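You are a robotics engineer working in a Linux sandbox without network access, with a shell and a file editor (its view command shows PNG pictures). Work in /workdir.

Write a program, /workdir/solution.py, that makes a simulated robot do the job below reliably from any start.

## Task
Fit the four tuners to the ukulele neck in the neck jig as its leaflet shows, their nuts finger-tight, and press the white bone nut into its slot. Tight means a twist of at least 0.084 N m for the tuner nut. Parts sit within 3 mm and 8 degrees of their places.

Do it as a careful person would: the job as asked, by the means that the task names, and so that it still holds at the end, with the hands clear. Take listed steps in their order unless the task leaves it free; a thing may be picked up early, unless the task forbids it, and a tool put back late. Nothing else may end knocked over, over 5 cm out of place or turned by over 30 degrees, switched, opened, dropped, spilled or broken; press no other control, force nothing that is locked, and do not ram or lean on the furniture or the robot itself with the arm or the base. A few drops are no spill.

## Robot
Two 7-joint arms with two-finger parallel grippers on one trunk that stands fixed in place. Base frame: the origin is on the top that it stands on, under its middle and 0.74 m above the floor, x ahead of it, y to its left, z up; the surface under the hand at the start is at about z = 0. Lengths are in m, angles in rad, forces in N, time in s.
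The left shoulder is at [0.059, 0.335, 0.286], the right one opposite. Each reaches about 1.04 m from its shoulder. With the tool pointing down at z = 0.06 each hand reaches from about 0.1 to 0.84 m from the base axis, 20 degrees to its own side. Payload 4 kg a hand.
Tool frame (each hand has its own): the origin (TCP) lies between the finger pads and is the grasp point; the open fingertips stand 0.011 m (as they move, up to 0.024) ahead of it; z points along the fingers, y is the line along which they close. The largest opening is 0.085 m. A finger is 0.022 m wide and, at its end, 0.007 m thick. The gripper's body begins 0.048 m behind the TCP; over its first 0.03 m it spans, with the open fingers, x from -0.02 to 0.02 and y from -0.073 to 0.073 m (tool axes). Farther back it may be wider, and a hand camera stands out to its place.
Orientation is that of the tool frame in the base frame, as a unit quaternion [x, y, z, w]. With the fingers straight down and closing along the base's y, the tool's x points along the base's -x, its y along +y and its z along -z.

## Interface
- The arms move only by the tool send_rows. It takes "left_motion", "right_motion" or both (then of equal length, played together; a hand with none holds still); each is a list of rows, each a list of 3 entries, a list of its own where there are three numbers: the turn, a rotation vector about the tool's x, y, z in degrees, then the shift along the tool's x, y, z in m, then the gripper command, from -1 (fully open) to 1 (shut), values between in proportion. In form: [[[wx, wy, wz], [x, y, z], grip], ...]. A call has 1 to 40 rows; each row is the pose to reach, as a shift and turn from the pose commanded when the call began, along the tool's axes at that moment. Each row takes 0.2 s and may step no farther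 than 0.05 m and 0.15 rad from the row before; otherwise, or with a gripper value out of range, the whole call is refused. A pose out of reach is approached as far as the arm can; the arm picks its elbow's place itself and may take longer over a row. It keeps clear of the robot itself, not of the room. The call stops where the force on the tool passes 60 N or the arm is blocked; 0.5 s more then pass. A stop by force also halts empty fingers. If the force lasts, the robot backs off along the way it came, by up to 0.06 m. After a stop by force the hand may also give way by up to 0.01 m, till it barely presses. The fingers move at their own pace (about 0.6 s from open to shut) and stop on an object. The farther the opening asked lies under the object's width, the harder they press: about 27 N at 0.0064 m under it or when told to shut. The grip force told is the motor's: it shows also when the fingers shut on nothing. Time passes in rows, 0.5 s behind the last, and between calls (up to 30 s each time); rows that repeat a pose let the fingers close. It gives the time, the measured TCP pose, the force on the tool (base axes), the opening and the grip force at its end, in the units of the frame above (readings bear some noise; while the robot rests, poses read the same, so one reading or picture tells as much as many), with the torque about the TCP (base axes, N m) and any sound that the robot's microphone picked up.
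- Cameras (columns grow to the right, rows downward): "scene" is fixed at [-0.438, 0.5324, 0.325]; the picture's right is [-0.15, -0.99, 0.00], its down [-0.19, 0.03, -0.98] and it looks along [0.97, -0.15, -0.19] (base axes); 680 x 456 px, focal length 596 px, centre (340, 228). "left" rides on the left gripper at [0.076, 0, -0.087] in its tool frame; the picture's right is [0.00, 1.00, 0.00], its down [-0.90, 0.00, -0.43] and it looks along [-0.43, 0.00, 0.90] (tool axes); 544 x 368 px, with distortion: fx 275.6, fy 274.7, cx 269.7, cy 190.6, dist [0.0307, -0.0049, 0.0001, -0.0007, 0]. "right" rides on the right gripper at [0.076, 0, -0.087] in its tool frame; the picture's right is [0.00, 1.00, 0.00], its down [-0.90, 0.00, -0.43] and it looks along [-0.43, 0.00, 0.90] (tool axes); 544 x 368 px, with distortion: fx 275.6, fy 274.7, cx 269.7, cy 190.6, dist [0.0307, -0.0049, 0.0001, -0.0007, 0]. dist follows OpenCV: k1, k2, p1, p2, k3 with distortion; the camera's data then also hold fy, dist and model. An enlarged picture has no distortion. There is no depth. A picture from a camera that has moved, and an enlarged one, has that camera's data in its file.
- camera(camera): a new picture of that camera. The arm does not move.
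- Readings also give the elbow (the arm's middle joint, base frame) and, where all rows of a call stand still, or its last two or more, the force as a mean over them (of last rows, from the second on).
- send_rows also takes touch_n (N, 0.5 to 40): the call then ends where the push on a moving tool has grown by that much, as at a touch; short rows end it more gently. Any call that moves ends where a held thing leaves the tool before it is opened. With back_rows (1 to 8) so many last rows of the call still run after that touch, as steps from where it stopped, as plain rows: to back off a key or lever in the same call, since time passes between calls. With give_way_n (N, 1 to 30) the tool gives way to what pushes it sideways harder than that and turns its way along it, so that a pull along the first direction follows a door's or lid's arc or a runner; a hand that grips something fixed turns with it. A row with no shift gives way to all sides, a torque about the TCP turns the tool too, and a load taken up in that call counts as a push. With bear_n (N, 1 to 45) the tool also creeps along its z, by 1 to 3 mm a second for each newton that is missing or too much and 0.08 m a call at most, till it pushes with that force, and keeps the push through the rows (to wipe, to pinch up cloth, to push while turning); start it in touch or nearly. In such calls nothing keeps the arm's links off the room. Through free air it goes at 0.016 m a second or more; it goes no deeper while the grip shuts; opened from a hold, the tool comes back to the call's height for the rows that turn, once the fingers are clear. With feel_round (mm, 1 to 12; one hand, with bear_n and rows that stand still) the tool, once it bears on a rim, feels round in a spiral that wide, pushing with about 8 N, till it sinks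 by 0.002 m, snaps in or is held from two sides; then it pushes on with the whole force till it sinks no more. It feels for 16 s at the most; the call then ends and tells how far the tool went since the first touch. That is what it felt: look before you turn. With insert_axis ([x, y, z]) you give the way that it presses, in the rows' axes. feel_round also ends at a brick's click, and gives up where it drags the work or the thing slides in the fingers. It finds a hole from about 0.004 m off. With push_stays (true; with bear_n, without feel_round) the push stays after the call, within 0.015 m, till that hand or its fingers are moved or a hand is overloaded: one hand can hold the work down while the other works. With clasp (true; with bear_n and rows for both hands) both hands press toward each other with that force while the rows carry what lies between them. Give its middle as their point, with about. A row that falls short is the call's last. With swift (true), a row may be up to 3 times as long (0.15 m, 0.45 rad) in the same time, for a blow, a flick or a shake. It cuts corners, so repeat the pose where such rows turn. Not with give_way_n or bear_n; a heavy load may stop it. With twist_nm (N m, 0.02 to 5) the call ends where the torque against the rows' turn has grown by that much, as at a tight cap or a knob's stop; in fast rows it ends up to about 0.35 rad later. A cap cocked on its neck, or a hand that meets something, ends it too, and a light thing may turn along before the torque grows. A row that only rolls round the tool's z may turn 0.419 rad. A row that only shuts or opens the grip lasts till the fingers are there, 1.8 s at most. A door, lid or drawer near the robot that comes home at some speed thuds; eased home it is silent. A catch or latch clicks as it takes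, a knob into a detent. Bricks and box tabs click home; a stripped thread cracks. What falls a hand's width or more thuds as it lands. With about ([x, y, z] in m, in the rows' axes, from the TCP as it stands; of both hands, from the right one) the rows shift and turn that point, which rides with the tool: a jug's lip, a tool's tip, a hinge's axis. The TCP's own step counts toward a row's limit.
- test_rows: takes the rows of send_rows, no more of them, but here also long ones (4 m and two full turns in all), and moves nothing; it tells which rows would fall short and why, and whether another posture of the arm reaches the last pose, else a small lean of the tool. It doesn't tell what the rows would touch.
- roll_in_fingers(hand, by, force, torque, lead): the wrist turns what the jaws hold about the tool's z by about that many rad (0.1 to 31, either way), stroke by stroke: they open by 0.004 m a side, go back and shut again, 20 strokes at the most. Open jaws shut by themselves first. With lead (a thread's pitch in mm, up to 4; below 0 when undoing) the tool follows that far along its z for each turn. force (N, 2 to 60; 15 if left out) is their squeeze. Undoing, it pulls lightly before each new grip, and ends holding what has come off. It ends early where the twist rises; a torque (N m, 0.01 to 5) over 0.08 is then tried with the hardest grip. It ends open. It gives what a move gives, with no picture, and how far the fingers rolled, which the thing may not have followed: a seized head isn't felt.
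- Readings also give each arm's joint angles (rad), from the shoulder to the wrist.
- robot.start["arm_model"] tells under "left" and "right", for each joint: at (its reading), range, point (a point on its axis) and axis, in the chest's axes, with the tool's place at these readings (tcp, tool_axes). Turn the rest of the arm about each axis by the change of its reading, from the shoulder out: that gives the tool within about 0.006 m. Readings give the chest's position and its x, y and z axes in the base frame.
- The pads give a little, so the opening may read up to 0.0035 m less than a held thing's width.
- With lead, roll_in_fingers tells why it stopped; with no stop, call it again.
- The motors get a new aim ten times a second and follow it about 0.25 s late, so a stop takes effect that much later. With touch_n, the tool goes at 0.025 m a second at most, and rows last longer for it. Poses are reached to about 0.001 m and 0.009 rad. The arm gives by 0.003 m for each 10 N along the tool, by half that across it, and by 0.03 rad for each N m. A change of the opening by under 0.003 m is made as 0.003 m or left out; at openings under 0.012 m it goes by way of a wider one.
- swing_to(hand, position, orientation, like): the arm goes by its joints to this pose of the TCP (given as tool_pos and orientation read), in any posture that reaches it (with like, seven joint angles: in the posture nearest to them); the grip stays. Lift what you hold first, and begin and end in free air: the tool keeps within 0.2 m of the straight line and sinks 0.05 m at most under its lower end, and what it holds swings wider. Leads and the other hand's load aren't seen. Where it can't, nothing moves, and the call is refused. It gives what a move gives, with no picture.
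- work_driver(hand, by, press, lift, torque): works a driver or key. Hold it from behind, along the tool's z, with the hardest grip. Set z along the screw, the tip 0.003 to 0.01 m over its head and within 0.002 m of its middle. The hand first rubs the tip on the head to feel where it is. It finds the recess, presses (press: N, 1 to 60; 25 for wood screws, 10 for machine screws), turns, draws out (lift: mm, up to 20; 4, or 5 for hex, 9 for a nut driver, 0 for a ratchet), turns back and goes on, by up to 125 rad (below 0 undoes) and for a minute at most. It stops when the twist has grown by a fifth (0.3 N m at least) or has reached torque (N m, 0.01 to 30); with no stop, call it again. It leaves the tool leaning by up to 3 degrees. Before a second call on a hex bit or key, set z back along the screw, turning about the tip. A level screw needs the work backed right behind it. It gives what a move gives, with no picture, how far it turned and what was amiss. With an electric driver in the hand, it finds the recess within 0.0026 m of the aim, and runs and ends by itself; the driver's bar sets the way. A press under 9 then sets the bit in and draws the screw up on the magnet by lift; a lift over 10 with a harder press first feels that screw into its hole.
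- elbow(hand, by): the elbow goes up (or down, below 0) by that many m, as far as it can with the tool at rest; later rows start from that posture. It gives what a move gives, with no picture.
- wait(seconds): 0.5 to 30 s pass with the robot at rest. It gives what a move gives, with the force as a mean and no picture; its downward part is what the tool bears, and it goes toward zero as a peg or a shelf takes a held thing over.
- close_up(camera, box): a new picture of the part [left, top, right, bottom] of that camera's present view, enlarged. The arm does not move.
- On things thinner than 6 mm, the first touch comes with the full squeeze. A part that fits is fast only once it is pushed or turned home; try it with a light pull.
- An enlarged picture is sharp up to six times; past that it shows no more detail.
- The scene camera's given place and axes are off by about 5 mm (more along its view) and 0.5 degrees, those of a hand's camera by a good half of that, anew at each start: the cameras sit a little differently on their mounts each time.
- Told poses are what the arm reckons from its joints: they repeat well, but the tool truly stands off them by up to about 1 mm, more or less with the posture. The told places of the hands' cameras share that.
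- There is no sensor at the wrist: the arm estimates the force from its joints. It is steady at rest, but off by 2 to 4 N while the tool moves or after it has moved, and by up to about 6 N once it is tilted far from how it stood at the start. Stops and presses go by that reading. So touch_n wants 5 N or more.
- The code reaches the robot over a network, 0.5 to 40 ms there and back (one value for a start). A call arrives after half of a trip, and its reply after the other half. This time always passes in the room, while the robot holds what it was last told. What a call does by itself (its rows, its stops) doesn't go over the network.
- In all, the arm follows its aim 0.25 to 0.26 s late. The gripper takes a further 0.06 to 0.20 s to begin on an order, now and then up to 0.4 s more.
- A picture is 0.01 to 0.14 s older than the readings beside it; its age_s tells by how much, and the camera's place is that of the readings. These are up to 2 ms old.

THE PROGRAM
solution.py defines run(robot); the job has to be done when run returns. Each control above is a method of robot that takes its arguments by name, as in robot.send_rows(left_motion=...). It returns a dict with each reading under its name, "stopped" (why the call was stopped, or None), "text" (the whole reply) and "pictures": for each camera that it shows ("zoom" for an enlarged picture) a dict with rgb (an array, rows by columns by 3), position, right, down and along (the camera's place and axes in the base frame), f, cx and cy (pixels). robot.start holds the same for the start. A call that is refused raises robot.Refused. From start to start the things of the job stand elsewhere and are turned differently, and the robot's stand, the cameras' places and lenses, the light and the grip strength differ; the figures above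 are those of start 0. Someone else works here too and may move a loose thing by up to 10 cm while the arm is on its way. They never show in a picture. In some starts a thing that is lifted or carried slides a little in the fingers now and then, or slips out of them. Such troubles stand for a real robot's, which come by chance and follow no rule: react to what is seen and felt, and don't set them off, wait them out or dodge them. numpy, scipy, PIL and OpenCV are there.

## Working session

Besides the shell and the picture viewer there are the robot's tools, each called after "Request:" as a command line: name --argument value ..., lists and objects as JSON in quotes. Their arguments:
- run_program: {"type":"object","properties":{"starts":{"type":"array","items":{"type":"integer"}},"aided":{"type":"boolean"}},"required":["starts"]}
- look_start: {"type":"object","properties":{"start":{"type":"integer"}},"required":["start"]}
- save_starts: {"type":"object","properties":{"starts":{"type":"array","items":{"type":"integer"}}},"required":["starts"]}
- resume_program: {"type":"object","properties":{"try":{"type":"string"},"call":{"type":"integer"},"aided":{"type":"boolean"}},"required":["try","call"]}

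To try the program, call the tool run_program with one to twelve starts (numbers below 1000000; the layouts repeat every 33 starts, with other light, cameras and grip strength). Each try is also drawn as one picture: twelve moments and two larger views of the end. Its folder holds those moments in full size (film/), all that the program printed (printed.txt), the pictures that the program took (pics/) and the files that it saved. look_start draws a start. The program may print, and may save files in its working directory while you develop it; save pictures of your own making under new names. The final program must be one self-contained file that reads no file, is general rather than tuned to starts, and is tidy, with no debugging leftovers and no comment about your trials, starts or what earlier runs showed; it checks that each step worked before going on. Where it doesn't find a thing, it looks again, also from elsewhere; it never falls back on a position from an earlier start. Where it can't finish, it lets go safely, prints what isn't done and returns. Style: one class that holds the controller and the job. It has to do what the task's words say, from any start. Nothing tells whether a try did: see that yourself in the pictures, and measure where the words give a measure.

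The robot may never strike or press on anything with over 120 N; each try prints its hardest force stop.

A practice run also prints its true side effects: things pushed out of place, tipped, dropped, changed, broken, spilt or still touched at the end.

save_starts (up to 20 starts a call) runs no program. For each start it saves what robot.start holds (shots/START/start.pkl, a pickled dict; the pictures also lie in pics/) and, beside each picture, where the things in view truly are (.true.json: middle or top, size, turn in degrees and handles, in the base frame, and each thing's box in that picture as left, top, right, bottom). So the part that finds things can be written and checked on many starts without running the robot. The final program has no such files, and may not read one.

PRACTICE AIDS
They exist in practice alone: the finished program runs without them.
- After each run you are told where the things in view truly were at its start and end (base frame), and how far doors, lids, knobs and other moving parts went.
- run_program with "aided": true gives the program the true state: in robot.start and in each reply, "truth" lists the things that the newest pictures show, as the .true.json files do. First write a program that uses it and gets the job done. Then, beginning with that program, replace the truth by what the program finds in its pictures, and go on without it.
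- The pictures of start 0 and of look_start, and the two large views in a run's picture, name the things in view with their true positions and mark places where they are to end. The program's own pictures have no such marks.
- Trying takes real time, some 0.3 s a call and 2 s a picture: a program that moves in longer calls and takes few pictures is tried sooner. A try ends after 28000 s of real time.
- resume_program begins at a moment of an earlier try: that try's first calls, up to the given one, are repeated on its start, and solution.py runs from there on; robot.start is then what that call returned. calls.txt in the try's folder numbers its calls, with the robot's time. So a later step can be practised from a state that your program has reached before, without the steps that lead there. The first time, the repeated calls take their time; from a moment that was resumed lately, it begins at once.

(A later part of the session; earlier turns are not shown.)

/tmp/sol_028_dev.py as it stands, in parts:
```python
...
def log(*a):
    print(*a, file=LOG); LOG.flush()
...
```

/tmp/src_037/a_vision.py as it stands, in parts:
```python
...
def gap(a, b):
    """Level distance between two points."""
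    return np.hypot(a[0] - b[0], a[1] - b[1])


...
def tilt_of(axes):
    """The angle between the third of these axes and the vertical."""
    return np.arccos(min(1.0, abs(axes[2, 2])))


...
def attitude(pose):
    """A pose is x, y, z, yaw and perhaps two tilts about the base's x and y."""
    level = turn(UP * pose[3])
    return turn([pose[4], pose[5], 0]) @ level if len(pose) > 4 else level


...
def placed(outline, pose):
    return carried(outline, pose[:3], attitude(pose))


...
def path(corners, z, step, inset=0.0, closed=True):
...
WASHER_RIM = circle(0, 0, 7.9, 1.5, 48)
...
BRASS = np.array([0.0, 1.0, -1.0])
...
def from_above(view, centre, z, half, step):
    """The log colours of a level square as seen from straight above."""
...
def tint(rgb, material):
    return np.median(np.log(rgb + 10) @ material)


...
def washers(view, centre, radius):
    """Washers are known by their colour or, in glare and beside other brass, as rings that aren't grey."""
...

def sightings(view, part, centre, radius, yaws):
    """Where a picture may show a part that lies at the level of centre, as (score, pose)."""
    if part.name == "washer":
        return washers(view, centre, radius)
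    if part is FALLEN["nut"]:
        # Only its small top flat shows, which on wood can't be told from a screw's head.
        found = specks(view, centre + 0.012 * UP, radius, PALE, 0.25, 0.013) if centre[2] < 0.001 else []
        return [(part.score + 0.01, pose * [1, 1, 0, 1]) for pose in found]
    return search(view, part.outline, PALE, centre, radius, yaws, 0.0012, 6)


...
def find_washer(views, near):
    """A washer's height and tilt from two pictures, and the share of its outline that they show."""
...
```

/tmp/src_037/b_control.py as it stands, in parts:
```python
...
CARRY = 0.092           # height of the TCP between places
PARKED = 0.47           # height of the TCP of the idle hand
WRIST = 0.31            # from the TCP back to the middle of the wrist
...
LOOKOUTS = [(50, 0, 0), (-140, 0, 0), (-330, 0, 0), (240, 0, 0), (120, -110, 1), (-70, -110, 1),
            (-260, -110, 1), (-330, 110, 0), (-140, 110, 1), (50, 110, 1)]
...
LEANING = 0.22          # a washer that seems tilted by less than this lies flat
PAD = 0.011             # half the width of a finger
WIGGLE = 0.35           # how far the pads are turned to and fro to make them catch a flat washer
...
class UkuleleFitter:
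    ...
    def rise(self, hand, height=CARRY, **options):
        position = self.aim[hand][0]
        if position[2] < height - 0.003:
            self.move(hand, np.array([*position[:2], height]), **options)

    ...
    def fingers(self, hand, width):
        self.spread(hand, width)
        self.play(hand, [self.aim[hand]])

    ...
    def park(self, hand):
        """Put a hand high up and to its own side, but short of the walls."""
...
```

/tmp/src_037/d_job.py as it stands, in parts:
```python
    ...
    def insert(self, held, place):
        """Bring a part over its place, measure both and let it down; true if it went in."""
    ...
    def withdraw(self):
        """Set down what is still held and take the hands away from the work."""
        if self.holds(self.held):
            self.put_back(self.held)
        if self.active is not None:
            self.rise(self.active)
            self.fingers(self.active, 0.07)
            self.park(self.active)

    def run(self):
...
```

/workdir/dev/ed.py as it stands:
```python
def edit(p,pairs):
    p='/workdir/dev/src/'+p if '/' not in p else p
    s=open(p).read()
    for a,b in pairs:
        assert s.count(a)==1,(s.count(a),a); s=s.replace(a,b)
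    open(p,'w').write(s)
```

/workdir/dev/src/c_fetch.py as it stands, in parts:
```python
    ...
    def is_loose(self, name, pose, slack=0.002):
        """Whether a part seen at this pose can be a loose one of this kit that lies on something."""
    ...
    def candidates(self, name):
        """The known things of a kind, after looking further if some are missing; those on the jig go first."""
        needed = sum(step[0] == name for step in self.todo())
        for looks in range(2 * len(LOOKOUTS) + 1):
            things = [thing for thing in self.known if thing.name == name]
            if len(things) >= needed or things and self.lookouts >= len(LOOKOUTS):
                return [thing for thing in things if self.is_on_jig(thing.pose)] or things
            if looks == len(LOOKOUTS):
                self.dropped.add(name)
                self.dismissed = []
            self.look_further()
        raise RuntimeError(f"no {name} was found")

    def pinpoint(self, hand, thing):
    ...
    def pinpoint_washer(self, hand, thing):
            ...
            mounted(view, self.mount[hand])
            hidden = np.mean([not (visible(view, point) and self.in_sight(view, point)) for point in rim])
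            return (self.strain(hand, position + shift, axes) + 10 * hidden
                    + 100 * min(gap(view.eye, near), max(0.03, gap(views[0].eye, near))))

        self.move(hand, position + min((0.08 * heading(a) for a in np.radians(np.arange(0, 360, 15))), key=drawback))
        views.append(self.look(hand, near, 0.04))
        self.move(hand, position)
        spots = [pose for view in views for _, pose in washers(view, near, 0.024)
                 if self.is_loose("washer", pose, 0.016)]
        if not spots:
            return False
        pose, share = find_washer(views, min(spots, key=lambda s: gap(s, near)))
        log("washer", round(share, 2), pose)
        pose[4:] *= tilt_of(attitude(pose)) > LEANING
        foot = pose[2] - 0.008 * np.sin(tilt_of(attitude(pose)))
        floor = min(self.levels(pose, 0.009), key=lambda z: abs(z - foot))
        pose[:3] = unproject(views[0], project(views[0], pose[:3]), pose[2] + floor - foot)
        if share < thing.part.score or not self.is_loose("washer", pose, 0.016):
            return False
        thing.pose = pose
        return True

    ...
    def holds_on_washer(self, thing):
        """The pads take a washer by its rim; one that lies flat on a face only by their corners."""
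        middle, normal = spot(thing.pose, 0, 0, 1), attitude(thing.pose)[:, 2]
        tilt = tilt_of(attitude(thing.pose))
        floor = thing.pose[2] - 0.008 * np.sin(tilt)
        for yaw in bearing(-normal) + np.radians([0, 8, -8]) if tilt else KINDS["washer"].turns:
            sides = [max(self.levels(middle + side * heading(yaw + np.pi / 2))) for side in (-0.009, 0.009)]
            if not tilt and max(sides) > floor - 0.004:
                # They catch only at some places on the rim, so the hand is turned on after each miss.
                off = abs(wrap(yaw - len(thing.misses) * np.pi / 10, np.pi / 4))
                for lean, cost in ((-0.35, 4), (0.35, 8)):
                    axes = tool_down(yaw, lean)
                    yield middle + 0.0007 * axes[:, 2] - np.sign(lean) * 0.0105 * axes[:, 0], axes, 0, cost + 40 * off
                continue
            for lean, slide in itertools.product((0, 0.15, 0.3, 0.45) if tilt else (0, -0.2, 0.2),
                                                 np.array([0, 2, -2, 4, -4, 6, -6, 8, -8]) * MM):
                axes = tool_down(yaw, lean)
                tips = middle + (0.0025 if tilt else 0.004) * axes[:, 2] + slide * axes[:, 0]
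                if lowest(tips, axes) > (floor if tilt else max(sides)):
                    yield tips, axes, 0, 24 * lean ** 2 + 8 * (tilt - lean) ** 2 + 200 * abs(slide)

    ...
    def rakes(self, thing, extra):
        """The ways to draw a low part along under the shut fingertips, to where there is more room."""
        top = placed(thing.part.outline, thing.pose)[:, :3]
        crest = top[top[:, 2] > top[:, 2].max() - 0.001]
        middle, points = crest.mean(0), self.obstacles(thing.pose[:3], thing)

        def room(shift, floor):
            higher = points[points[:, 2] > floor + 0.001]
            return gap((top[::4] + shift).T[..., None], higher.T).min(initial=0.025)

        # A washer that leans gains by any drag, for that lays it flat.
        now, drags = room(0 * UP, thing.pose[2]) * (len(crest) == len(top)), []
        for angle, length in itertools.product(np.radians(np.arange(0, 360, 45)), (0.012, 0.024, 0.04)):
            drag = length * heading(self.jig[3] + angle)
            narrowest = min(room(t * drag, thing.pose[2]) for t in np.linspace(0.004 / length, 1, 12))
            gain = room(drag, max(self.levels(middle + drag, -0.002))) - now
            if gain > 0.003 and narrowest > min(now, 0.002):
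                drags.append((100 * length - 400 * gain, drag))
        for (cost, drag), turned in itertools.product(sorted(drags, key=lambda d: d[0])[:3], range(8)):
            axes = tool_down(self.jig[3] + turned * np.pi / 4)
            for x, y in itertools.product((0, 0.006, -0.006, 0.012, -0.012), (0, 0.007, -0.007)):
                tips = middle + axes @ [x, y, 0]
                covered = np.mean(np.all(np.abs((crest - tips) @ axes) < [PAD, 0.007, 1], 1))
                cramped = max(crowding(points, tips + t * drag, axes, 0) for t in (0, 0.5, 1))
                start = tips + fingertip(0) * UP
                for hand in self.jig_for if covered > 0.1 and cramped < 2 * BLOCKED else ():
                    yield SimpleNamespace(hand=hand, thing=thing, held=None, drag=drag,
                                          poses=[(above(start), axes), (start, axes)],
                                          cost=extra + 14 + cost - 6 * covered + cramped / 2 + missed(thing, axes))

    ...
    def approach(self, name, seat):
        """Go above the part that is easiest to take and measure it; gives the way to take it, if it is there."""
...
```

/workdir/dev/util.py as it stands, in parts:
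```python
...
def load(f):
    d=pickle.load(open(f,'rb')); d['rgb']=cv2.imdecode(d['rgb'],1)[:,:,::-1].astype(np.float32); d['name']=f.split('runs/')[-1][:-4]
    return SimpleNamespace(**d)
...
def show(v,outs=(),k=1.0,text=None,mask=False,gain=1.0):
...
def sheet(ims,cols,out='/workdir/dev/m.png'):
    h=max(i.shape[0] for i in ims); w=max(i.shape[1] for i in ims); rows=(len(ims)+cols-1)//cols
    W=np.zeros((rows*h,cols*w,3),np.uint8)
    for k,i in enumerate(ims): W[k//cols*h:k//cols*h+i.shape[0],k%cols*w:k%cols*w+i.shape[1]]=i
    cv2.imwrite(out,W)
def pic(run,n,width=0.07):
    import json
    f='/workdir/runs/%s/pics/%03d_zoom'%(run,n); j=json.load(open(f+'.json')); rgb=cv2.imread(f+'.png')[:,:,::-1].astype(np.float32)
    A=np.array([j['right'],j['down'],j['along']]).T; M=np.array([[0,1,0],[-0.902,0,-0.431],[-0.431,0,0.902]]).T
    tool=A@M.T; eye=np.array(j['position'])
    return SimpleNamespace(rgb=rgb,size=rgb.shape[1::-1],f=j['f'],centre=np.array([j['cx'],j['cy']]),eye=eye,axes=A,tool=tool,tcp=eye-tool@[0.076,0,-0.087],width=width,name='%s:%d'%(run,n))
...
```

View /workdir/dev/m.png

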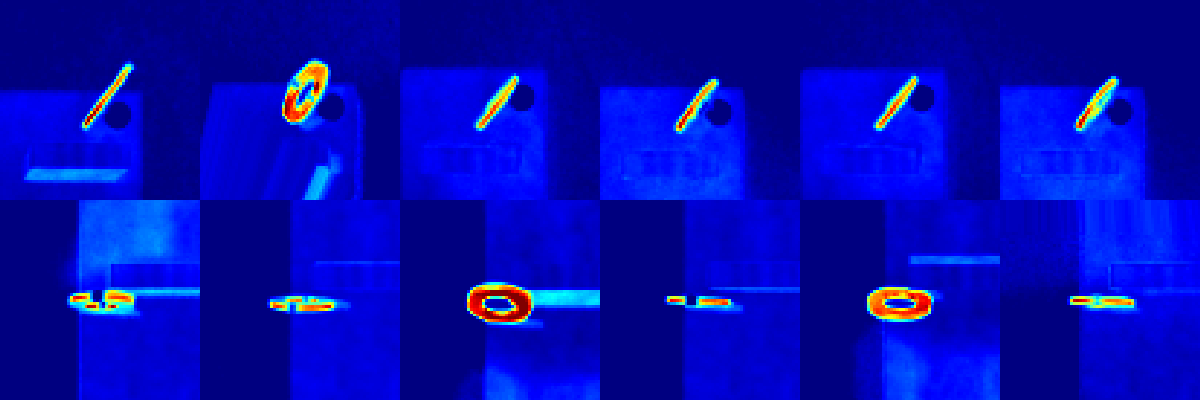

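```bash
cd /workdir; cat > /tmp/e.py <<'EOF'
import sys; sys.path.insert(0,'/workdir/dev')
from ed import edit
edit('a_vision.py',[('''def sightings(view''','''def streaks(view, near):
    """The poses of washers that stand on their edge near a point and show as a streak of brass."""
    colours, points, seen = from_above(view, near, near[2] + 0.008, 40, 0.0007)
    brass = seen & (colours @ BRASS > tint(view.rgb[::4, ::4], BRASS) + 0.5)
    labels, count = ndimage.label(ndimage.binary_dilation(brass, iterations=3))
    for cells in (points[brass & (labels == k + 1)] for k in range(count)):
        if len(cells) > 20:
            _, spread, directions = np.linalg.svd((cells - cells.mean(0)) / np.sqrt(len(cells)), full_matrices=False)
            if 0.0035 < spread[0] < 0.006 and spread[1] < 0.0014 and gap(cells.mean(0), near) < 0.018:
                yield np.r_[cells.mean(0), 0, np.pi / 2 * directions[0, :2]]


def sightings(view''')])
edit('b_control.py',[('''PAD = 0.011 ''','''ON_EDGE = 1.3           # and one that is tilted by more stands on its edge
PAD = 0.011 ''')])
edit('c_fetch.py',[('''        spots = [pose for view in views for _, pose in washers(view, near, 0.024)
                 if self.is_loose("washer", pose, 0.016)]
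        if not spots:
            return False
        pose, share = find_washer(views, min(spots, key=lambda s: gap(s, near)))
        log("washer", round(share, 2), pose)
''','''        fits = [(pose, 0.62) for view in views for pose in streaks(view, near)]
        spots = [pose for view in views for _, pose in washers(view, near, 0.024)
                 if self.is_loose("washer", pose, 0.016)]
        if spots:
            fits.append(find_washer(views, min(spots, key=lambda s: gap(s, near))))
        if not fits:
            return False
        pose, share = max(fits, key=lambda found: found[1])
        log("washer", round(share, 2), pose)
'''),
('''        floor = thing.pose[2] - 0.008 * np.sin(tilt)
        for yaw in''','''        if tilt > ON_EDGE:
            return
        floor = thing.pose[2] - 0.008 * np.sin(tilt)
        for yaw in'''),
('''            if gain > 0.003 and narrowest > min(now, 0.002):
''','''            rolls = tilt_of(lie) > ON_EDGE and abs(drag @ lie[:, 2]) < 0.7 * length
            if gain > 0.003 and narrowest > min(now, 0.002) and not rolls:
'''),
('''        top = placed(thing.part.outline, thing.pose)[:, :3]
        crest''','''        top, lie = placed(thing.part.outline, thing.pose)[:, :3], attitude(thing.pose)
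        crest'''),
('''        # A washer that leans gains by any drag, for that lays it flat.
''','''        # A washer that leans or stands gains by any drag that lays it flat.
'''),
('''        self.dismissed = []
        for _ in range(30):
            way = self.approach(name, seat)
''','''        self.dismissed, enough = [], self.lookouts + 3 * len(LOOKOUTS)
        for _ in range(30):
            if self.lookouts > enough:
                break
            way = self.approach(name, seat)
''')])
edit('d_job.py',[('''            self.rise(self.active)
            self.fingers(self.active, 0.07)
            self.park(self.active)
''','''            self.rise(self.active, CLEAR)
            self.fingers(self.active, 0.085)
''')])
edit('b_control.py',[('''PARKED = 0.47 ''','''CLEAR = 0.3             # height of the TCP when the job is over
PARKED = 0.47 ''')])
EOF
python3 /tmp/e.py; cat > /tmp/t8.py <<'EOF'
import sys; sys.path.insert(0,'/workdir/dev')
from util import *
for n in (266,268,292,294,409,411): print(n,list(streaks(pic('037_start78',n),np.array([0.357,-0.221,0.006]))))
tot=0; ims=[]
for d in sorted(glob.glob('/workdir/runs/03[0-6]*')):
    if not os.path.exists(d+'/log.txt'): continue
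    L=open(d+'/log.txt').read().split('\n'); pics=[]; share=None
    for l in L:
        m=re.match(r'#\d+ picture (v\d+_pinpoint_washer)',l)
        if m: pics.append(m.group(1))
        elif l.startswith('washer '): share=float(l.split()[1])
        elif l.startswith('pinpoint washer'):
            near=np.array(re.findall(r'\[([^]]*)\]',l)[0].split(),float)[:3]; tot+=1
            for p in pics[-2:]:
                v=load(d+'/'+p+'.pkl'); S=list(streaks(v,near))
                if S:
                    print(d[-11:],p[:5],share,l.split()[2],end=' | ')
                    if share is None or share<0.62: ims.append(show(v,[placed(WASHER_RIM,S[0])],k=0.45))
            pics=[]; share=None
print(tot,len(ims)); sheet(ims[:20],5)
EOF
time python3 /tmp/t8.py
```

```text
266 [array([ 0.3579, -0.224 ,  0.014 ,  0.    , -0.9514,  1.2499])]
268 []
292 [array([ 0.3565, -0.2236,  0.014 ,  0.    , -0.9439,  1.2556])]
294 [array([ 0.3556, -0.2224,  0.014 ,  0.    , -0.9371,  1.2607])]
409 [array([ 0.3562, -0.2233,  0.014 ,  0.    , -0.956 ,  1.2463])]
411 [array([ 0.3556, -0.2227,  0.014 ,  0.    , -0.9415,  1.2574])]
032_start41 v0289 0.86 True | 032_start44 v0462 0.85 True | 032_start46 v0503 0.89 True | 032_start59 v0362 0.77 True | 032_start59 v0395 0.52 True | 032_start59 v0437 0.52 True | 032_start63 v0319 0.41 False | 032_start63 v0330 0.4 False | 033_start66 v0420 0.81 True | 033_start66 v0652 None False | 033_start66 v0992 0.51 True | 036_start36 v0593 0.82 True | 036_start59 v0357 0.88 True | 036_start59 v0393 None False | 036_start59 v0395 None False | 036_start59 v0493 0.5 True | 036_start59 v0499 0.46 False | 036_start59 v0509 0.45 False | 416 11
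real	0m12.721s
user	0m12.117s
sys	0m0.288s
```

View /workdir/dev/m.png

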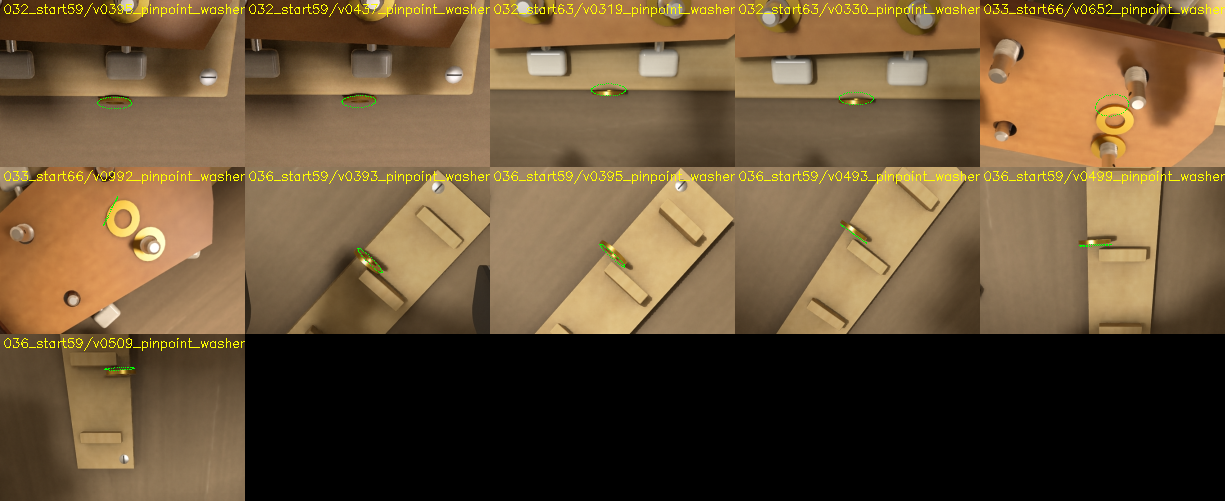

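```bash
cd /workdir; ls; ls runs | tail -30; cat dev/m13.py; ls runs/036_start59 | head -40; diff -r /tmp/src_037 dev/src
```

```text
__pycache__
dev
pics
runs
shots
solution.py
start0
034_start45
034_start46
034_start51
034_start53
034_start54
034_start59
034_start60
034_start63
034_start66
035_start36
036_start36
036_start41
036_start44
036_start45
036_start46
036_start51
036_start54
036_start59
037_start72
037_start73
037_start74
037_start75
037_start76
037_start77
037_start78
037_start79
037_start80
037_start81
037_start82
037_start83
# continue from a state up to a number of fitted parts
def run(robot):
    d = make(robot)
    Dev.screw_down = lambda s, held, place: (s.release(held), True)[1]
    def finish(s):
        for _ in range(6):
            if s.shaken: s.check_tuners()
            if len(s.fitted) < UPTO: s.install(*s.todo()[0])
    Dev.finish = finish
    if STATE: d.work = d.finish
    try: d.run()
    except Exception: log(traceback.format_exc()); raise
UPTO = 4
calls.txt
film
film.png
log.txt
pics
printed.txt
solution.py
state0032.pkl
state0052.pkl
state0067.pkl
state0083.pkl
state0103.pkl
state0127.pkl
state0156.pkl
state0177.pkl
state0261.pkl
state0349.pkl
state0375.pkl
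state0543.pkl
v0006_find_jig.pkl
v0011_calibrate.pkl
v0013_calibrate.pkl
v0015_calibrate.pkl
v0019_calibrate.pkl
v0021_calibrate.pkl
v0023_calibrate.pkl
v0025_look_further.pkl
v0026_look_further.pkl
v0028_look_further.pkl
v0029_look_further.pkl
v0031_look_further.pkl
v0032_look_further.pkl
v0035_pinpoint.pkl
v0037_look_round.pkl
v0040_pinpoint.pkl
v0047_insert.pkl
v0052_shows.pkl
v0055_pinpoint.pkl
v0062_insert.pkl
v0067_shows.pkl
diff -r /tmp/src_037/a_vision.py dev/src/a_vision.py
382a383,394
> def streaks(view, near):
>     """The poses of washers that stand on their edge near a point and show as a streak of brass."""
>     colours, points, seen = from_above(view, near, near[2] + 0.008, 40, 0.0007)
>     brass = seen & (colours @ BRASS > tint(view.rgb[::4, ::4], BRASS) + 0.5)
>     labels, count = ndimage.label(ndimage.binary_dilation(brass, iterations=3))
>     for cells in (points[brass & (labels == k + 1)] for k in range(count)):
>         if len(cells) > 20:
>             _, spread, directions = np.linalg.svd((cells - cells.mean(0)) / np.sqrt(len(cells)), full_matrices=False)
>             if 0.0035 < spread[0] < 0.006 and spread[1] < 0.0014 and gap(cells.mean(0), near) < 0.018:
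>                 yield np.r_[cells.mean(0), 0, np.pi / 2 * directions[0, :2]]
> 
> 
diff -r /tmp/src_037/b_control.py dev/src/b_control.py
5a6
> CLEAR = 0.3             # height of the TCP when the job is over
17a19
> ON_EDGE = 1.3           # and one that is tilted by more stands on its edge
diff -r /tmp/src_037/c_fetch.py dev/src/c_fetch.py
149a150
>         fits = [(pose, 0.62) for view in views for pose in streaks(view, near)]
152c153,155
<         if not spots:
---
>         if spots:
>             fits.append(find_washer(views, min(spots, key=lambda s: gap(s, near))))
>         if not fits:
154c157
<         pose, share = find_washer(views, min(spots, key=lambda s: gap(s, near)))
---
>         pose, share = max(fits, key=lambda found: found[1])
209a213,214
>         if tilt > ON_EDGE:
>             return
239c244
<         top = placed(thing.part.outline, thing.pose)[:, :3]
---
>         top, lie = placed(thing.part.outline, thing.pose)[:, :3], attitude(thing.pose)
247c252
<         # A washer that leans gains by any drag, for that lays it flat.
---
>         # A washer that leans or stands gains by any drag that lays it flat.
253c258,259
<             if gain > 0.003 and narrowest > min(now, 0.002):
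---
>             rolls = tilt_of(lie) > ON_EDGE and abs(drag @ lie[:, 2]) < 0.7 * length
>             if gain > 0.003 and narrowest > min(now, 0.002) and not rolls:
341c347
<         self.dismissed = []
---
>         self.dismissed, enough = [], self.lookouts + 3 * len(LOOKOUTS)
342a349,350
>             if self.lookouts > enough:
>                 break
diff -r /tmp/src_037/d_job.py dev/src/d_job.py
210,212c210,211
<             self.rise(self.active)
<             self.fingers(self.active, 0.07)
<             self.park(self.active)
---
>             self.rise(self.active, CLEAR)
>             self.fingers(self.active, 0.085)
```

```bash
cd /workdir; sed -i 's/^UPTO = .*/UPTO = 9/' dev/m13.py; cat dev/build.py; grep -n "" runs/036_start59/log.txt | tail -150 | cut -c1-170 | head -80
```

```text
"""build.py final | build.py dev MAIN.py [state.pkl]"""
import sys,glob,base64,re,json
sys.path.insert(0,'/workdir/dev')
src=''.join(open(f).read() for f in sorted(glob.glob('/workdir/dev/src/*.py')))
open('/workdir/dev/sol.py','w').write(src)
if sys.argv[1]=='lib': sys.exit()
if sys.argv[1]=='final': src=''.join(l for l in src.splitlines(True) if not l.lstrip().startswith('log('))
if sys.argv[1]=='dev':
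    state,call0='',0
    if len(sys.argv)>3:
        state=base64.b64encode(open(sys.argv[3],'rb').read()).decode(); call0=int(re.search(r'state(\d+)',sys.argv[3]).group(1))
    main=open(sys.argv[2]).read()
    src+='\nSTATE=%r\nCALL0=%d\n'%(state,call0)+open('/workdir/dev/devwrap.py').read()
    if 'TRUTH' in main:
        from truth import truth
        import pickle
        T={}
        for s in range(33):
            st=pickle.load(open(f'/workdir/shots/{s}/start.pkl','rb'))
            T[s]=(st['left_tool_pos']+st['right_tool_pos'],[(t['name'],t['centre'],t['yaw'],t['tilt']) for t in truth(s)])
        src+='\nTRUTH=%r\n'%T
    src+=main
open('/workdir/solution.py','w').write(src)
653:#437 picture v0437_look_further
654:known nu:0.96(0.177,-0.048,0) nu:0.96(0.240,0.047,0) bo:0.95(0.296,-0.130,0) nu:0.97(0.313,-0.199,0) nu:0.91(0.495,-0.259,0)
655:#438 t1050.4 swing r n0  p[0.2086, 0.0175, 0.302] F[-0.1, -2.5, -1.0] T w0.0851 f0 q[1.13, 0.18, -0.04, 1.67, 0.01, 1.29, 0.4] 
656:#439 picture v0439_look_further
657:#440 picture v0440_look_further
658:known nu:0.96(0.177,-0.048,0) nu:0.94(0.239,0.047,0) bo:0.95(0.296,-0.130,0) nu:0.97(0.313,-0.199,0) nu:0.91(0.495,-0.259,0)
659:#441 t1066.8 swing r n0  p[0.3183, 0.0173, 0.3017] F[-1.2, -1.9, -2.2] T w0.0851 f0 q[0.94, 0.31, 0.02, 1.5, -0.01, 1.33, 0.65] 
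660:#442 picture v0442_look_further
661:#443 picture v0443_look_further
662:known nu:0.95(0.176,-0.048,0) nu:0.95(0.240,0.048,0) bo:0.95(0.296,-0.130,0) nu:0.97(0.313,-0.199,0) nu:0.91(0.495,-0.259,0)
663:#444 t1083.7 swing r n0  p[0.3183, -0.1725, 0.3025] F[-2.1, -1.0, -1.1] T w0.0851 f0 q[0.65, 0.0, 0.11, 1.87, -0.0, 1.26, 1.03] 
664:#445 picture v0445_look_further
665:#446 picture v0446_look_further
666:known nu:0.97(0.176,-0.048,0) nu:0.95(0.240,0.048,0) bo:0.95(0.296,-0.129,0) nu:0.96(0.312,-0.198,0) nu:0.90(0.495,-0.258,0)
667:#447 t1101.2 swing r n0  p[0.3183, -0.3625, 0.3024] F[-0.6, -0.6, -0.5] T w0.0851 f0 q[-0.09, -0.09, 0.04, 1.96, 0.0, 1.27, 1.7] 
668:#448 picture v0448_look_further
669:#449 picture v0449_look_further
670:known nu:0.97(0.176,-0.048,0) nu:0.95(0.240,0.048,0) bo:0.95(0.296,-0.129,0) nu:0.96(0.312,-0.198,0) nu:0.96(0.492,-0.259,0)
671:#450 t1113.2 swing r n0  p[0.3179, 0.208, 0.3019] F[0.5, -2.8, -0.1] T w0.0851 f0 q[1.11, 0.74, -0.04, 0.78, 0.03, 1.62, 0.44] 
672:#451 picture v0451_look_further
673:#452 picture v0452_look_further
674:known nu:0.97(0.176,-0.048,0) nu:0.95(0.240,0.048,0) bo:0.95(0.296,-0.129,0) nu:0.96(0.312,-0.198,0) nu:0.96(0.492,-0.259,0)
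675:#453 t1126.0 swing r n0  p[0.4285, 0.0872, 0.3025] F[-1.2, -1.4, -0.1] T w0.0851 f0 q[0.82, 0.62, -0.05, 1.01, 0.03, 1.51, 0.71] 
676:#454 picture v0454_look_further
677:#455 picture v0455_look_further
678:known nu:0.97(0.176,-0.048,0) nu:0.96(0.240,0.046,0) bo:0.95(0.296,-0.129,0) nu:0.96(0.312,-0.198,0) nu:0.96(0.492,-0.259,0)
679:#456 t1137.5 swing r n0  p[0.4286, -0.1032, 0.3024] F[-0.5, -0.4, -1.7] T w0.0851 f0 q[0.52, 0.31, -0.05, 1.5, 0.02, 1.33, 1.01] 
680:#457 picture v0457_look_further
681:#458 picture v0458_look_further
682:known nu:0.97(0.176,-0.049,0) nu:0.96(0.240,0.046,0) bo:0.95(0.296,-0.130,0) nu:0.97(0.313,-0.201,0) nu:0.96(0.492,-0.259,0)
683:#459 t1153.1 swing r n0  p[0.4289, -0.2934, 0.3025] F[-0.6, -0.4, -1.4] T w0.0851 f0 q[0.09, 0.16, -0.0, 1.7, 0.0, 1.28, 1.48] 
684:#460 picture v0460_look_further
685:#461 picture v0461_look_further
686:known nu:0.97(0.176,-0.049,0) nu:0.96(0.240,0.046,0) bo:0.95(0.296,-0.130,0) nu:0.95(0.312,-0.200,0) nu:0.97(0.493,-0.259,0)
687:#462 t1173.6 swing r n0  p[0.2127, -0.3169, 0.3025] F[0.0, -0.6, -1.0] T w0.0851 f0 q[0.04, -0.38, -0.02, 2.15, -0.0, 1.36, -1.64] 
688:#463 picture v0463_look_further
689:#464 picture v0464_look_further
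690:known nu:0.97(0.176,-0.049,0) nu:0.96(0.240,0.046,0) bo:0.95(0.296,-0.130,0) nu:0.95(0.312,-0.200,0) nu:0.97(0.493,-0.259,0)
691:#465 t1187.9 swing r n0  p[0.2084, -0.1724, 0.3017] F[-0.9, -1.4, -1.6] T w0.0851 f0 q[0.82, -0.21, 0.01, 2.06, 0.0, 1.29, 0.76] 
692:#466 picture v0466_look_further
693:#467 picture v0467_look_further
694:known nu:0.97(0.176,-0.048,0) nu:0.96(0.240,0.046,0) bo:0.94(0.295,-0.129,0) nu:0.94(0.312,-0.200,0) nu:0.97(0.493,-0.259,0)
695:#468 t1201.6 swing r n0  p[0.2083, 0.0176, 0.3026] F[-0.1, -2.0, 1.8] T w0.0851 f0 q[1.12, 0.18, -0.05, 1.67, 0.01, 1.29, 0.39] 
696:#469 picture v0469_look_further
697:#470 picture v0470_look_further
698:known nu:0.95(0.177,-0.047,0) nu:0.98(0.240,0.047,0) bo:0.94(0.295,-0.129,0) nu:0.94(0.312,-0.200,0) nu:0.97(0.493,-0.259,0)
699:#471 t1217.8 swing r n0  p[0.3188, 0.0174, 0.3022] F[-1.8, -2.2, -1.8] T w0.0851 f0 q[0.93, 0.31, 0.01, 1.5, -0.0, 1.33, 0.64] 
700:#472 picture v0472_look_further
701:#473 picture v0473_look_further
702:known nu:0.95(0.177,-0.048,0) nu:0.96(0.241,0.048,0) bo:0.94(0.295,-0.129,0) nu:0.94(0.312,-0.200,0) nu:0.97(0.493,-0.259,0)
703:#474 t1234.3 swing r n0  p[0.3182, -0.1737, 0.302] F[-2.0, -0.9, -1.4] T w0.0851 f0 q[0.65, 0.0, 0.11, 1.88, -0.0, 1.26, 1.03] 
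704:#475 picture v0475_look_further
705:#476 picture v0476_look_further
706:known nu:0.95(0.177,-0.050,0) nu:0.96(0.241,0.048,0) bo:0.94(0.296,-0.130,0) nu:0.98(0.313,-0.200,0) nu:0.95(0.494,-0.260,0)
707:#477 t1250.8 swing r n0  p[0.3187, -0.363, 0.3022] F[-0.6, 1.7, -0.8] T w0.0851 f0 q[-0.07, -0.1, 0.05, 1.97, 0.0, 1.27, 1.7] 
708:#478 picture v0478_look_further
709:#479 picture v0479_look_further
710:known nu:0.95(0.177,-0.050,0) nu:0.96(0.241,0.048,0) bo:0.94(0.296,-0.130,0) nu:0.98(0.313,-0.200,0) nu:0.94(0.495,-0.259,0)
711:#480 t1264.2 swing r n0  p[0.3183, 0.2079, 0.3017] F[-0.3, -2.2, -1.8] T w0.0851 f0 q[1.12, 0.74, -0.02, 0.79, 0.01, 1.62, 0.44] 
712:#481 picture v0481_look_further
713:#482 picture v0482_look_further
714:known nu:0.95(0.177,-0.050,0) nu:0.96(0.241,0.048,0) bo:0.94(0.296,-0.130,0) nu:0.98(0.313,-0.200,0) nu:0.94(0.495,-0.259,0)
715:#483 t1277.5 swing r n0  p[0.4281, 0.0867, 0.3028] F[-1.2, 0.4, -1.2] T w0.0851 f0 q[0.83, 0.61, -0.03, 1.01, 0.02, 1.51, 0.72] 
716:#484 picture v0484_look_further
717:#485 picture v0485_look_further
718:known nu:0.95(0.177,-0.050,0) nu:0.94(0.240,0.047,0) bo:0.94(0.296,-0.130,0) nu:0.98(0.313,-0.200,0) nu:0.94(0.495,-0.259,0)
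719:#486 t1289.7 swing r n0  p[0.4283, -0.1029, 0.3021] F[-1.7, -1.0, -2.0] T w0.0851 f0 q[0.53, 0.31, -0.02, 1.51, 0.01, 1.33, 1.01] 
720:#487 picture v0487_look_further
721:#488 picture v0488_look_further
722:known nu:0.97(0.177,-0.049,0) nu:0.94(0.240,0.047,0) bo:0.94(0.297,-0.129,0) nu:0.96(0.312,-0.200,0) nu:0.94(0.495,-0.259,0) wa:1.00(0.388,-0.175,12)
723:#489 t1306.0 send_ r n1  p[0.4284, -0.1023, 0.3018] F[-2.0, -1.1, -2.3] T w0.0700 f0 q[0.53, 0.31, -0.02, 1.5, 0.01, 1.33, 1.01] 
724:#490 t1309.0 swing r n0  p[0.3838, -0.17, 0.0917] F[-0.5, -0.2, -2.6] T w0.0700 f0 q[0.42, 0.46, -0.05, 2.09, 0.04, 0.59, 1.7] 
725:   truth {'name': 'brass tuner washer', 'centre': [0.386, -0.174, 0.013], 'yaw': 2.0, 'tilt': 90, 'foot_top_z': [0.003, 0.024]} rel tcp [-4.6694 -0.4997 78.6923]
726:#491 picture v0491_pinpoint_washer
727:#492 t1310.3 send_ r n3  p[0.4243, -0.2395, 0.0923] F[0.2, -0.8, -2.6] T w0.0700 f0 q[0.19, 0.48, -0.07, 2.04, 0.05, 0.62, 1.91] 
728:#493 picture v0493_pinpoint_washer
729:#494 t1311.5 send_ r n3  p[0.3838, -0.1702, 0.0915] F[0.8, -2.0, -1.1] T w0.0700 f0 q[0.43, 0.46, -0.04, 2.09, 0.03, 0.59, 1.71] 
730:washer 0.5 [ 0.3886 -0.1765  0.0038  0.      0.7366 -0.1624]
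731:pinpoint washer True [ 0.3877 -0.1745  0.012   0.    ] [ 0.3881 -0.1758  0.0055  0.      0.7366 -0.1624] 
732:#495 t1315.9 send_ r n1  p[0.3838, -0.1701, 0.0916] F[0.8, -2.0, -0.9] T w0.0700 f0 q[0.43, 0.46, -0.04, 2.09, 0.03, 0.59, 1.71] 
```

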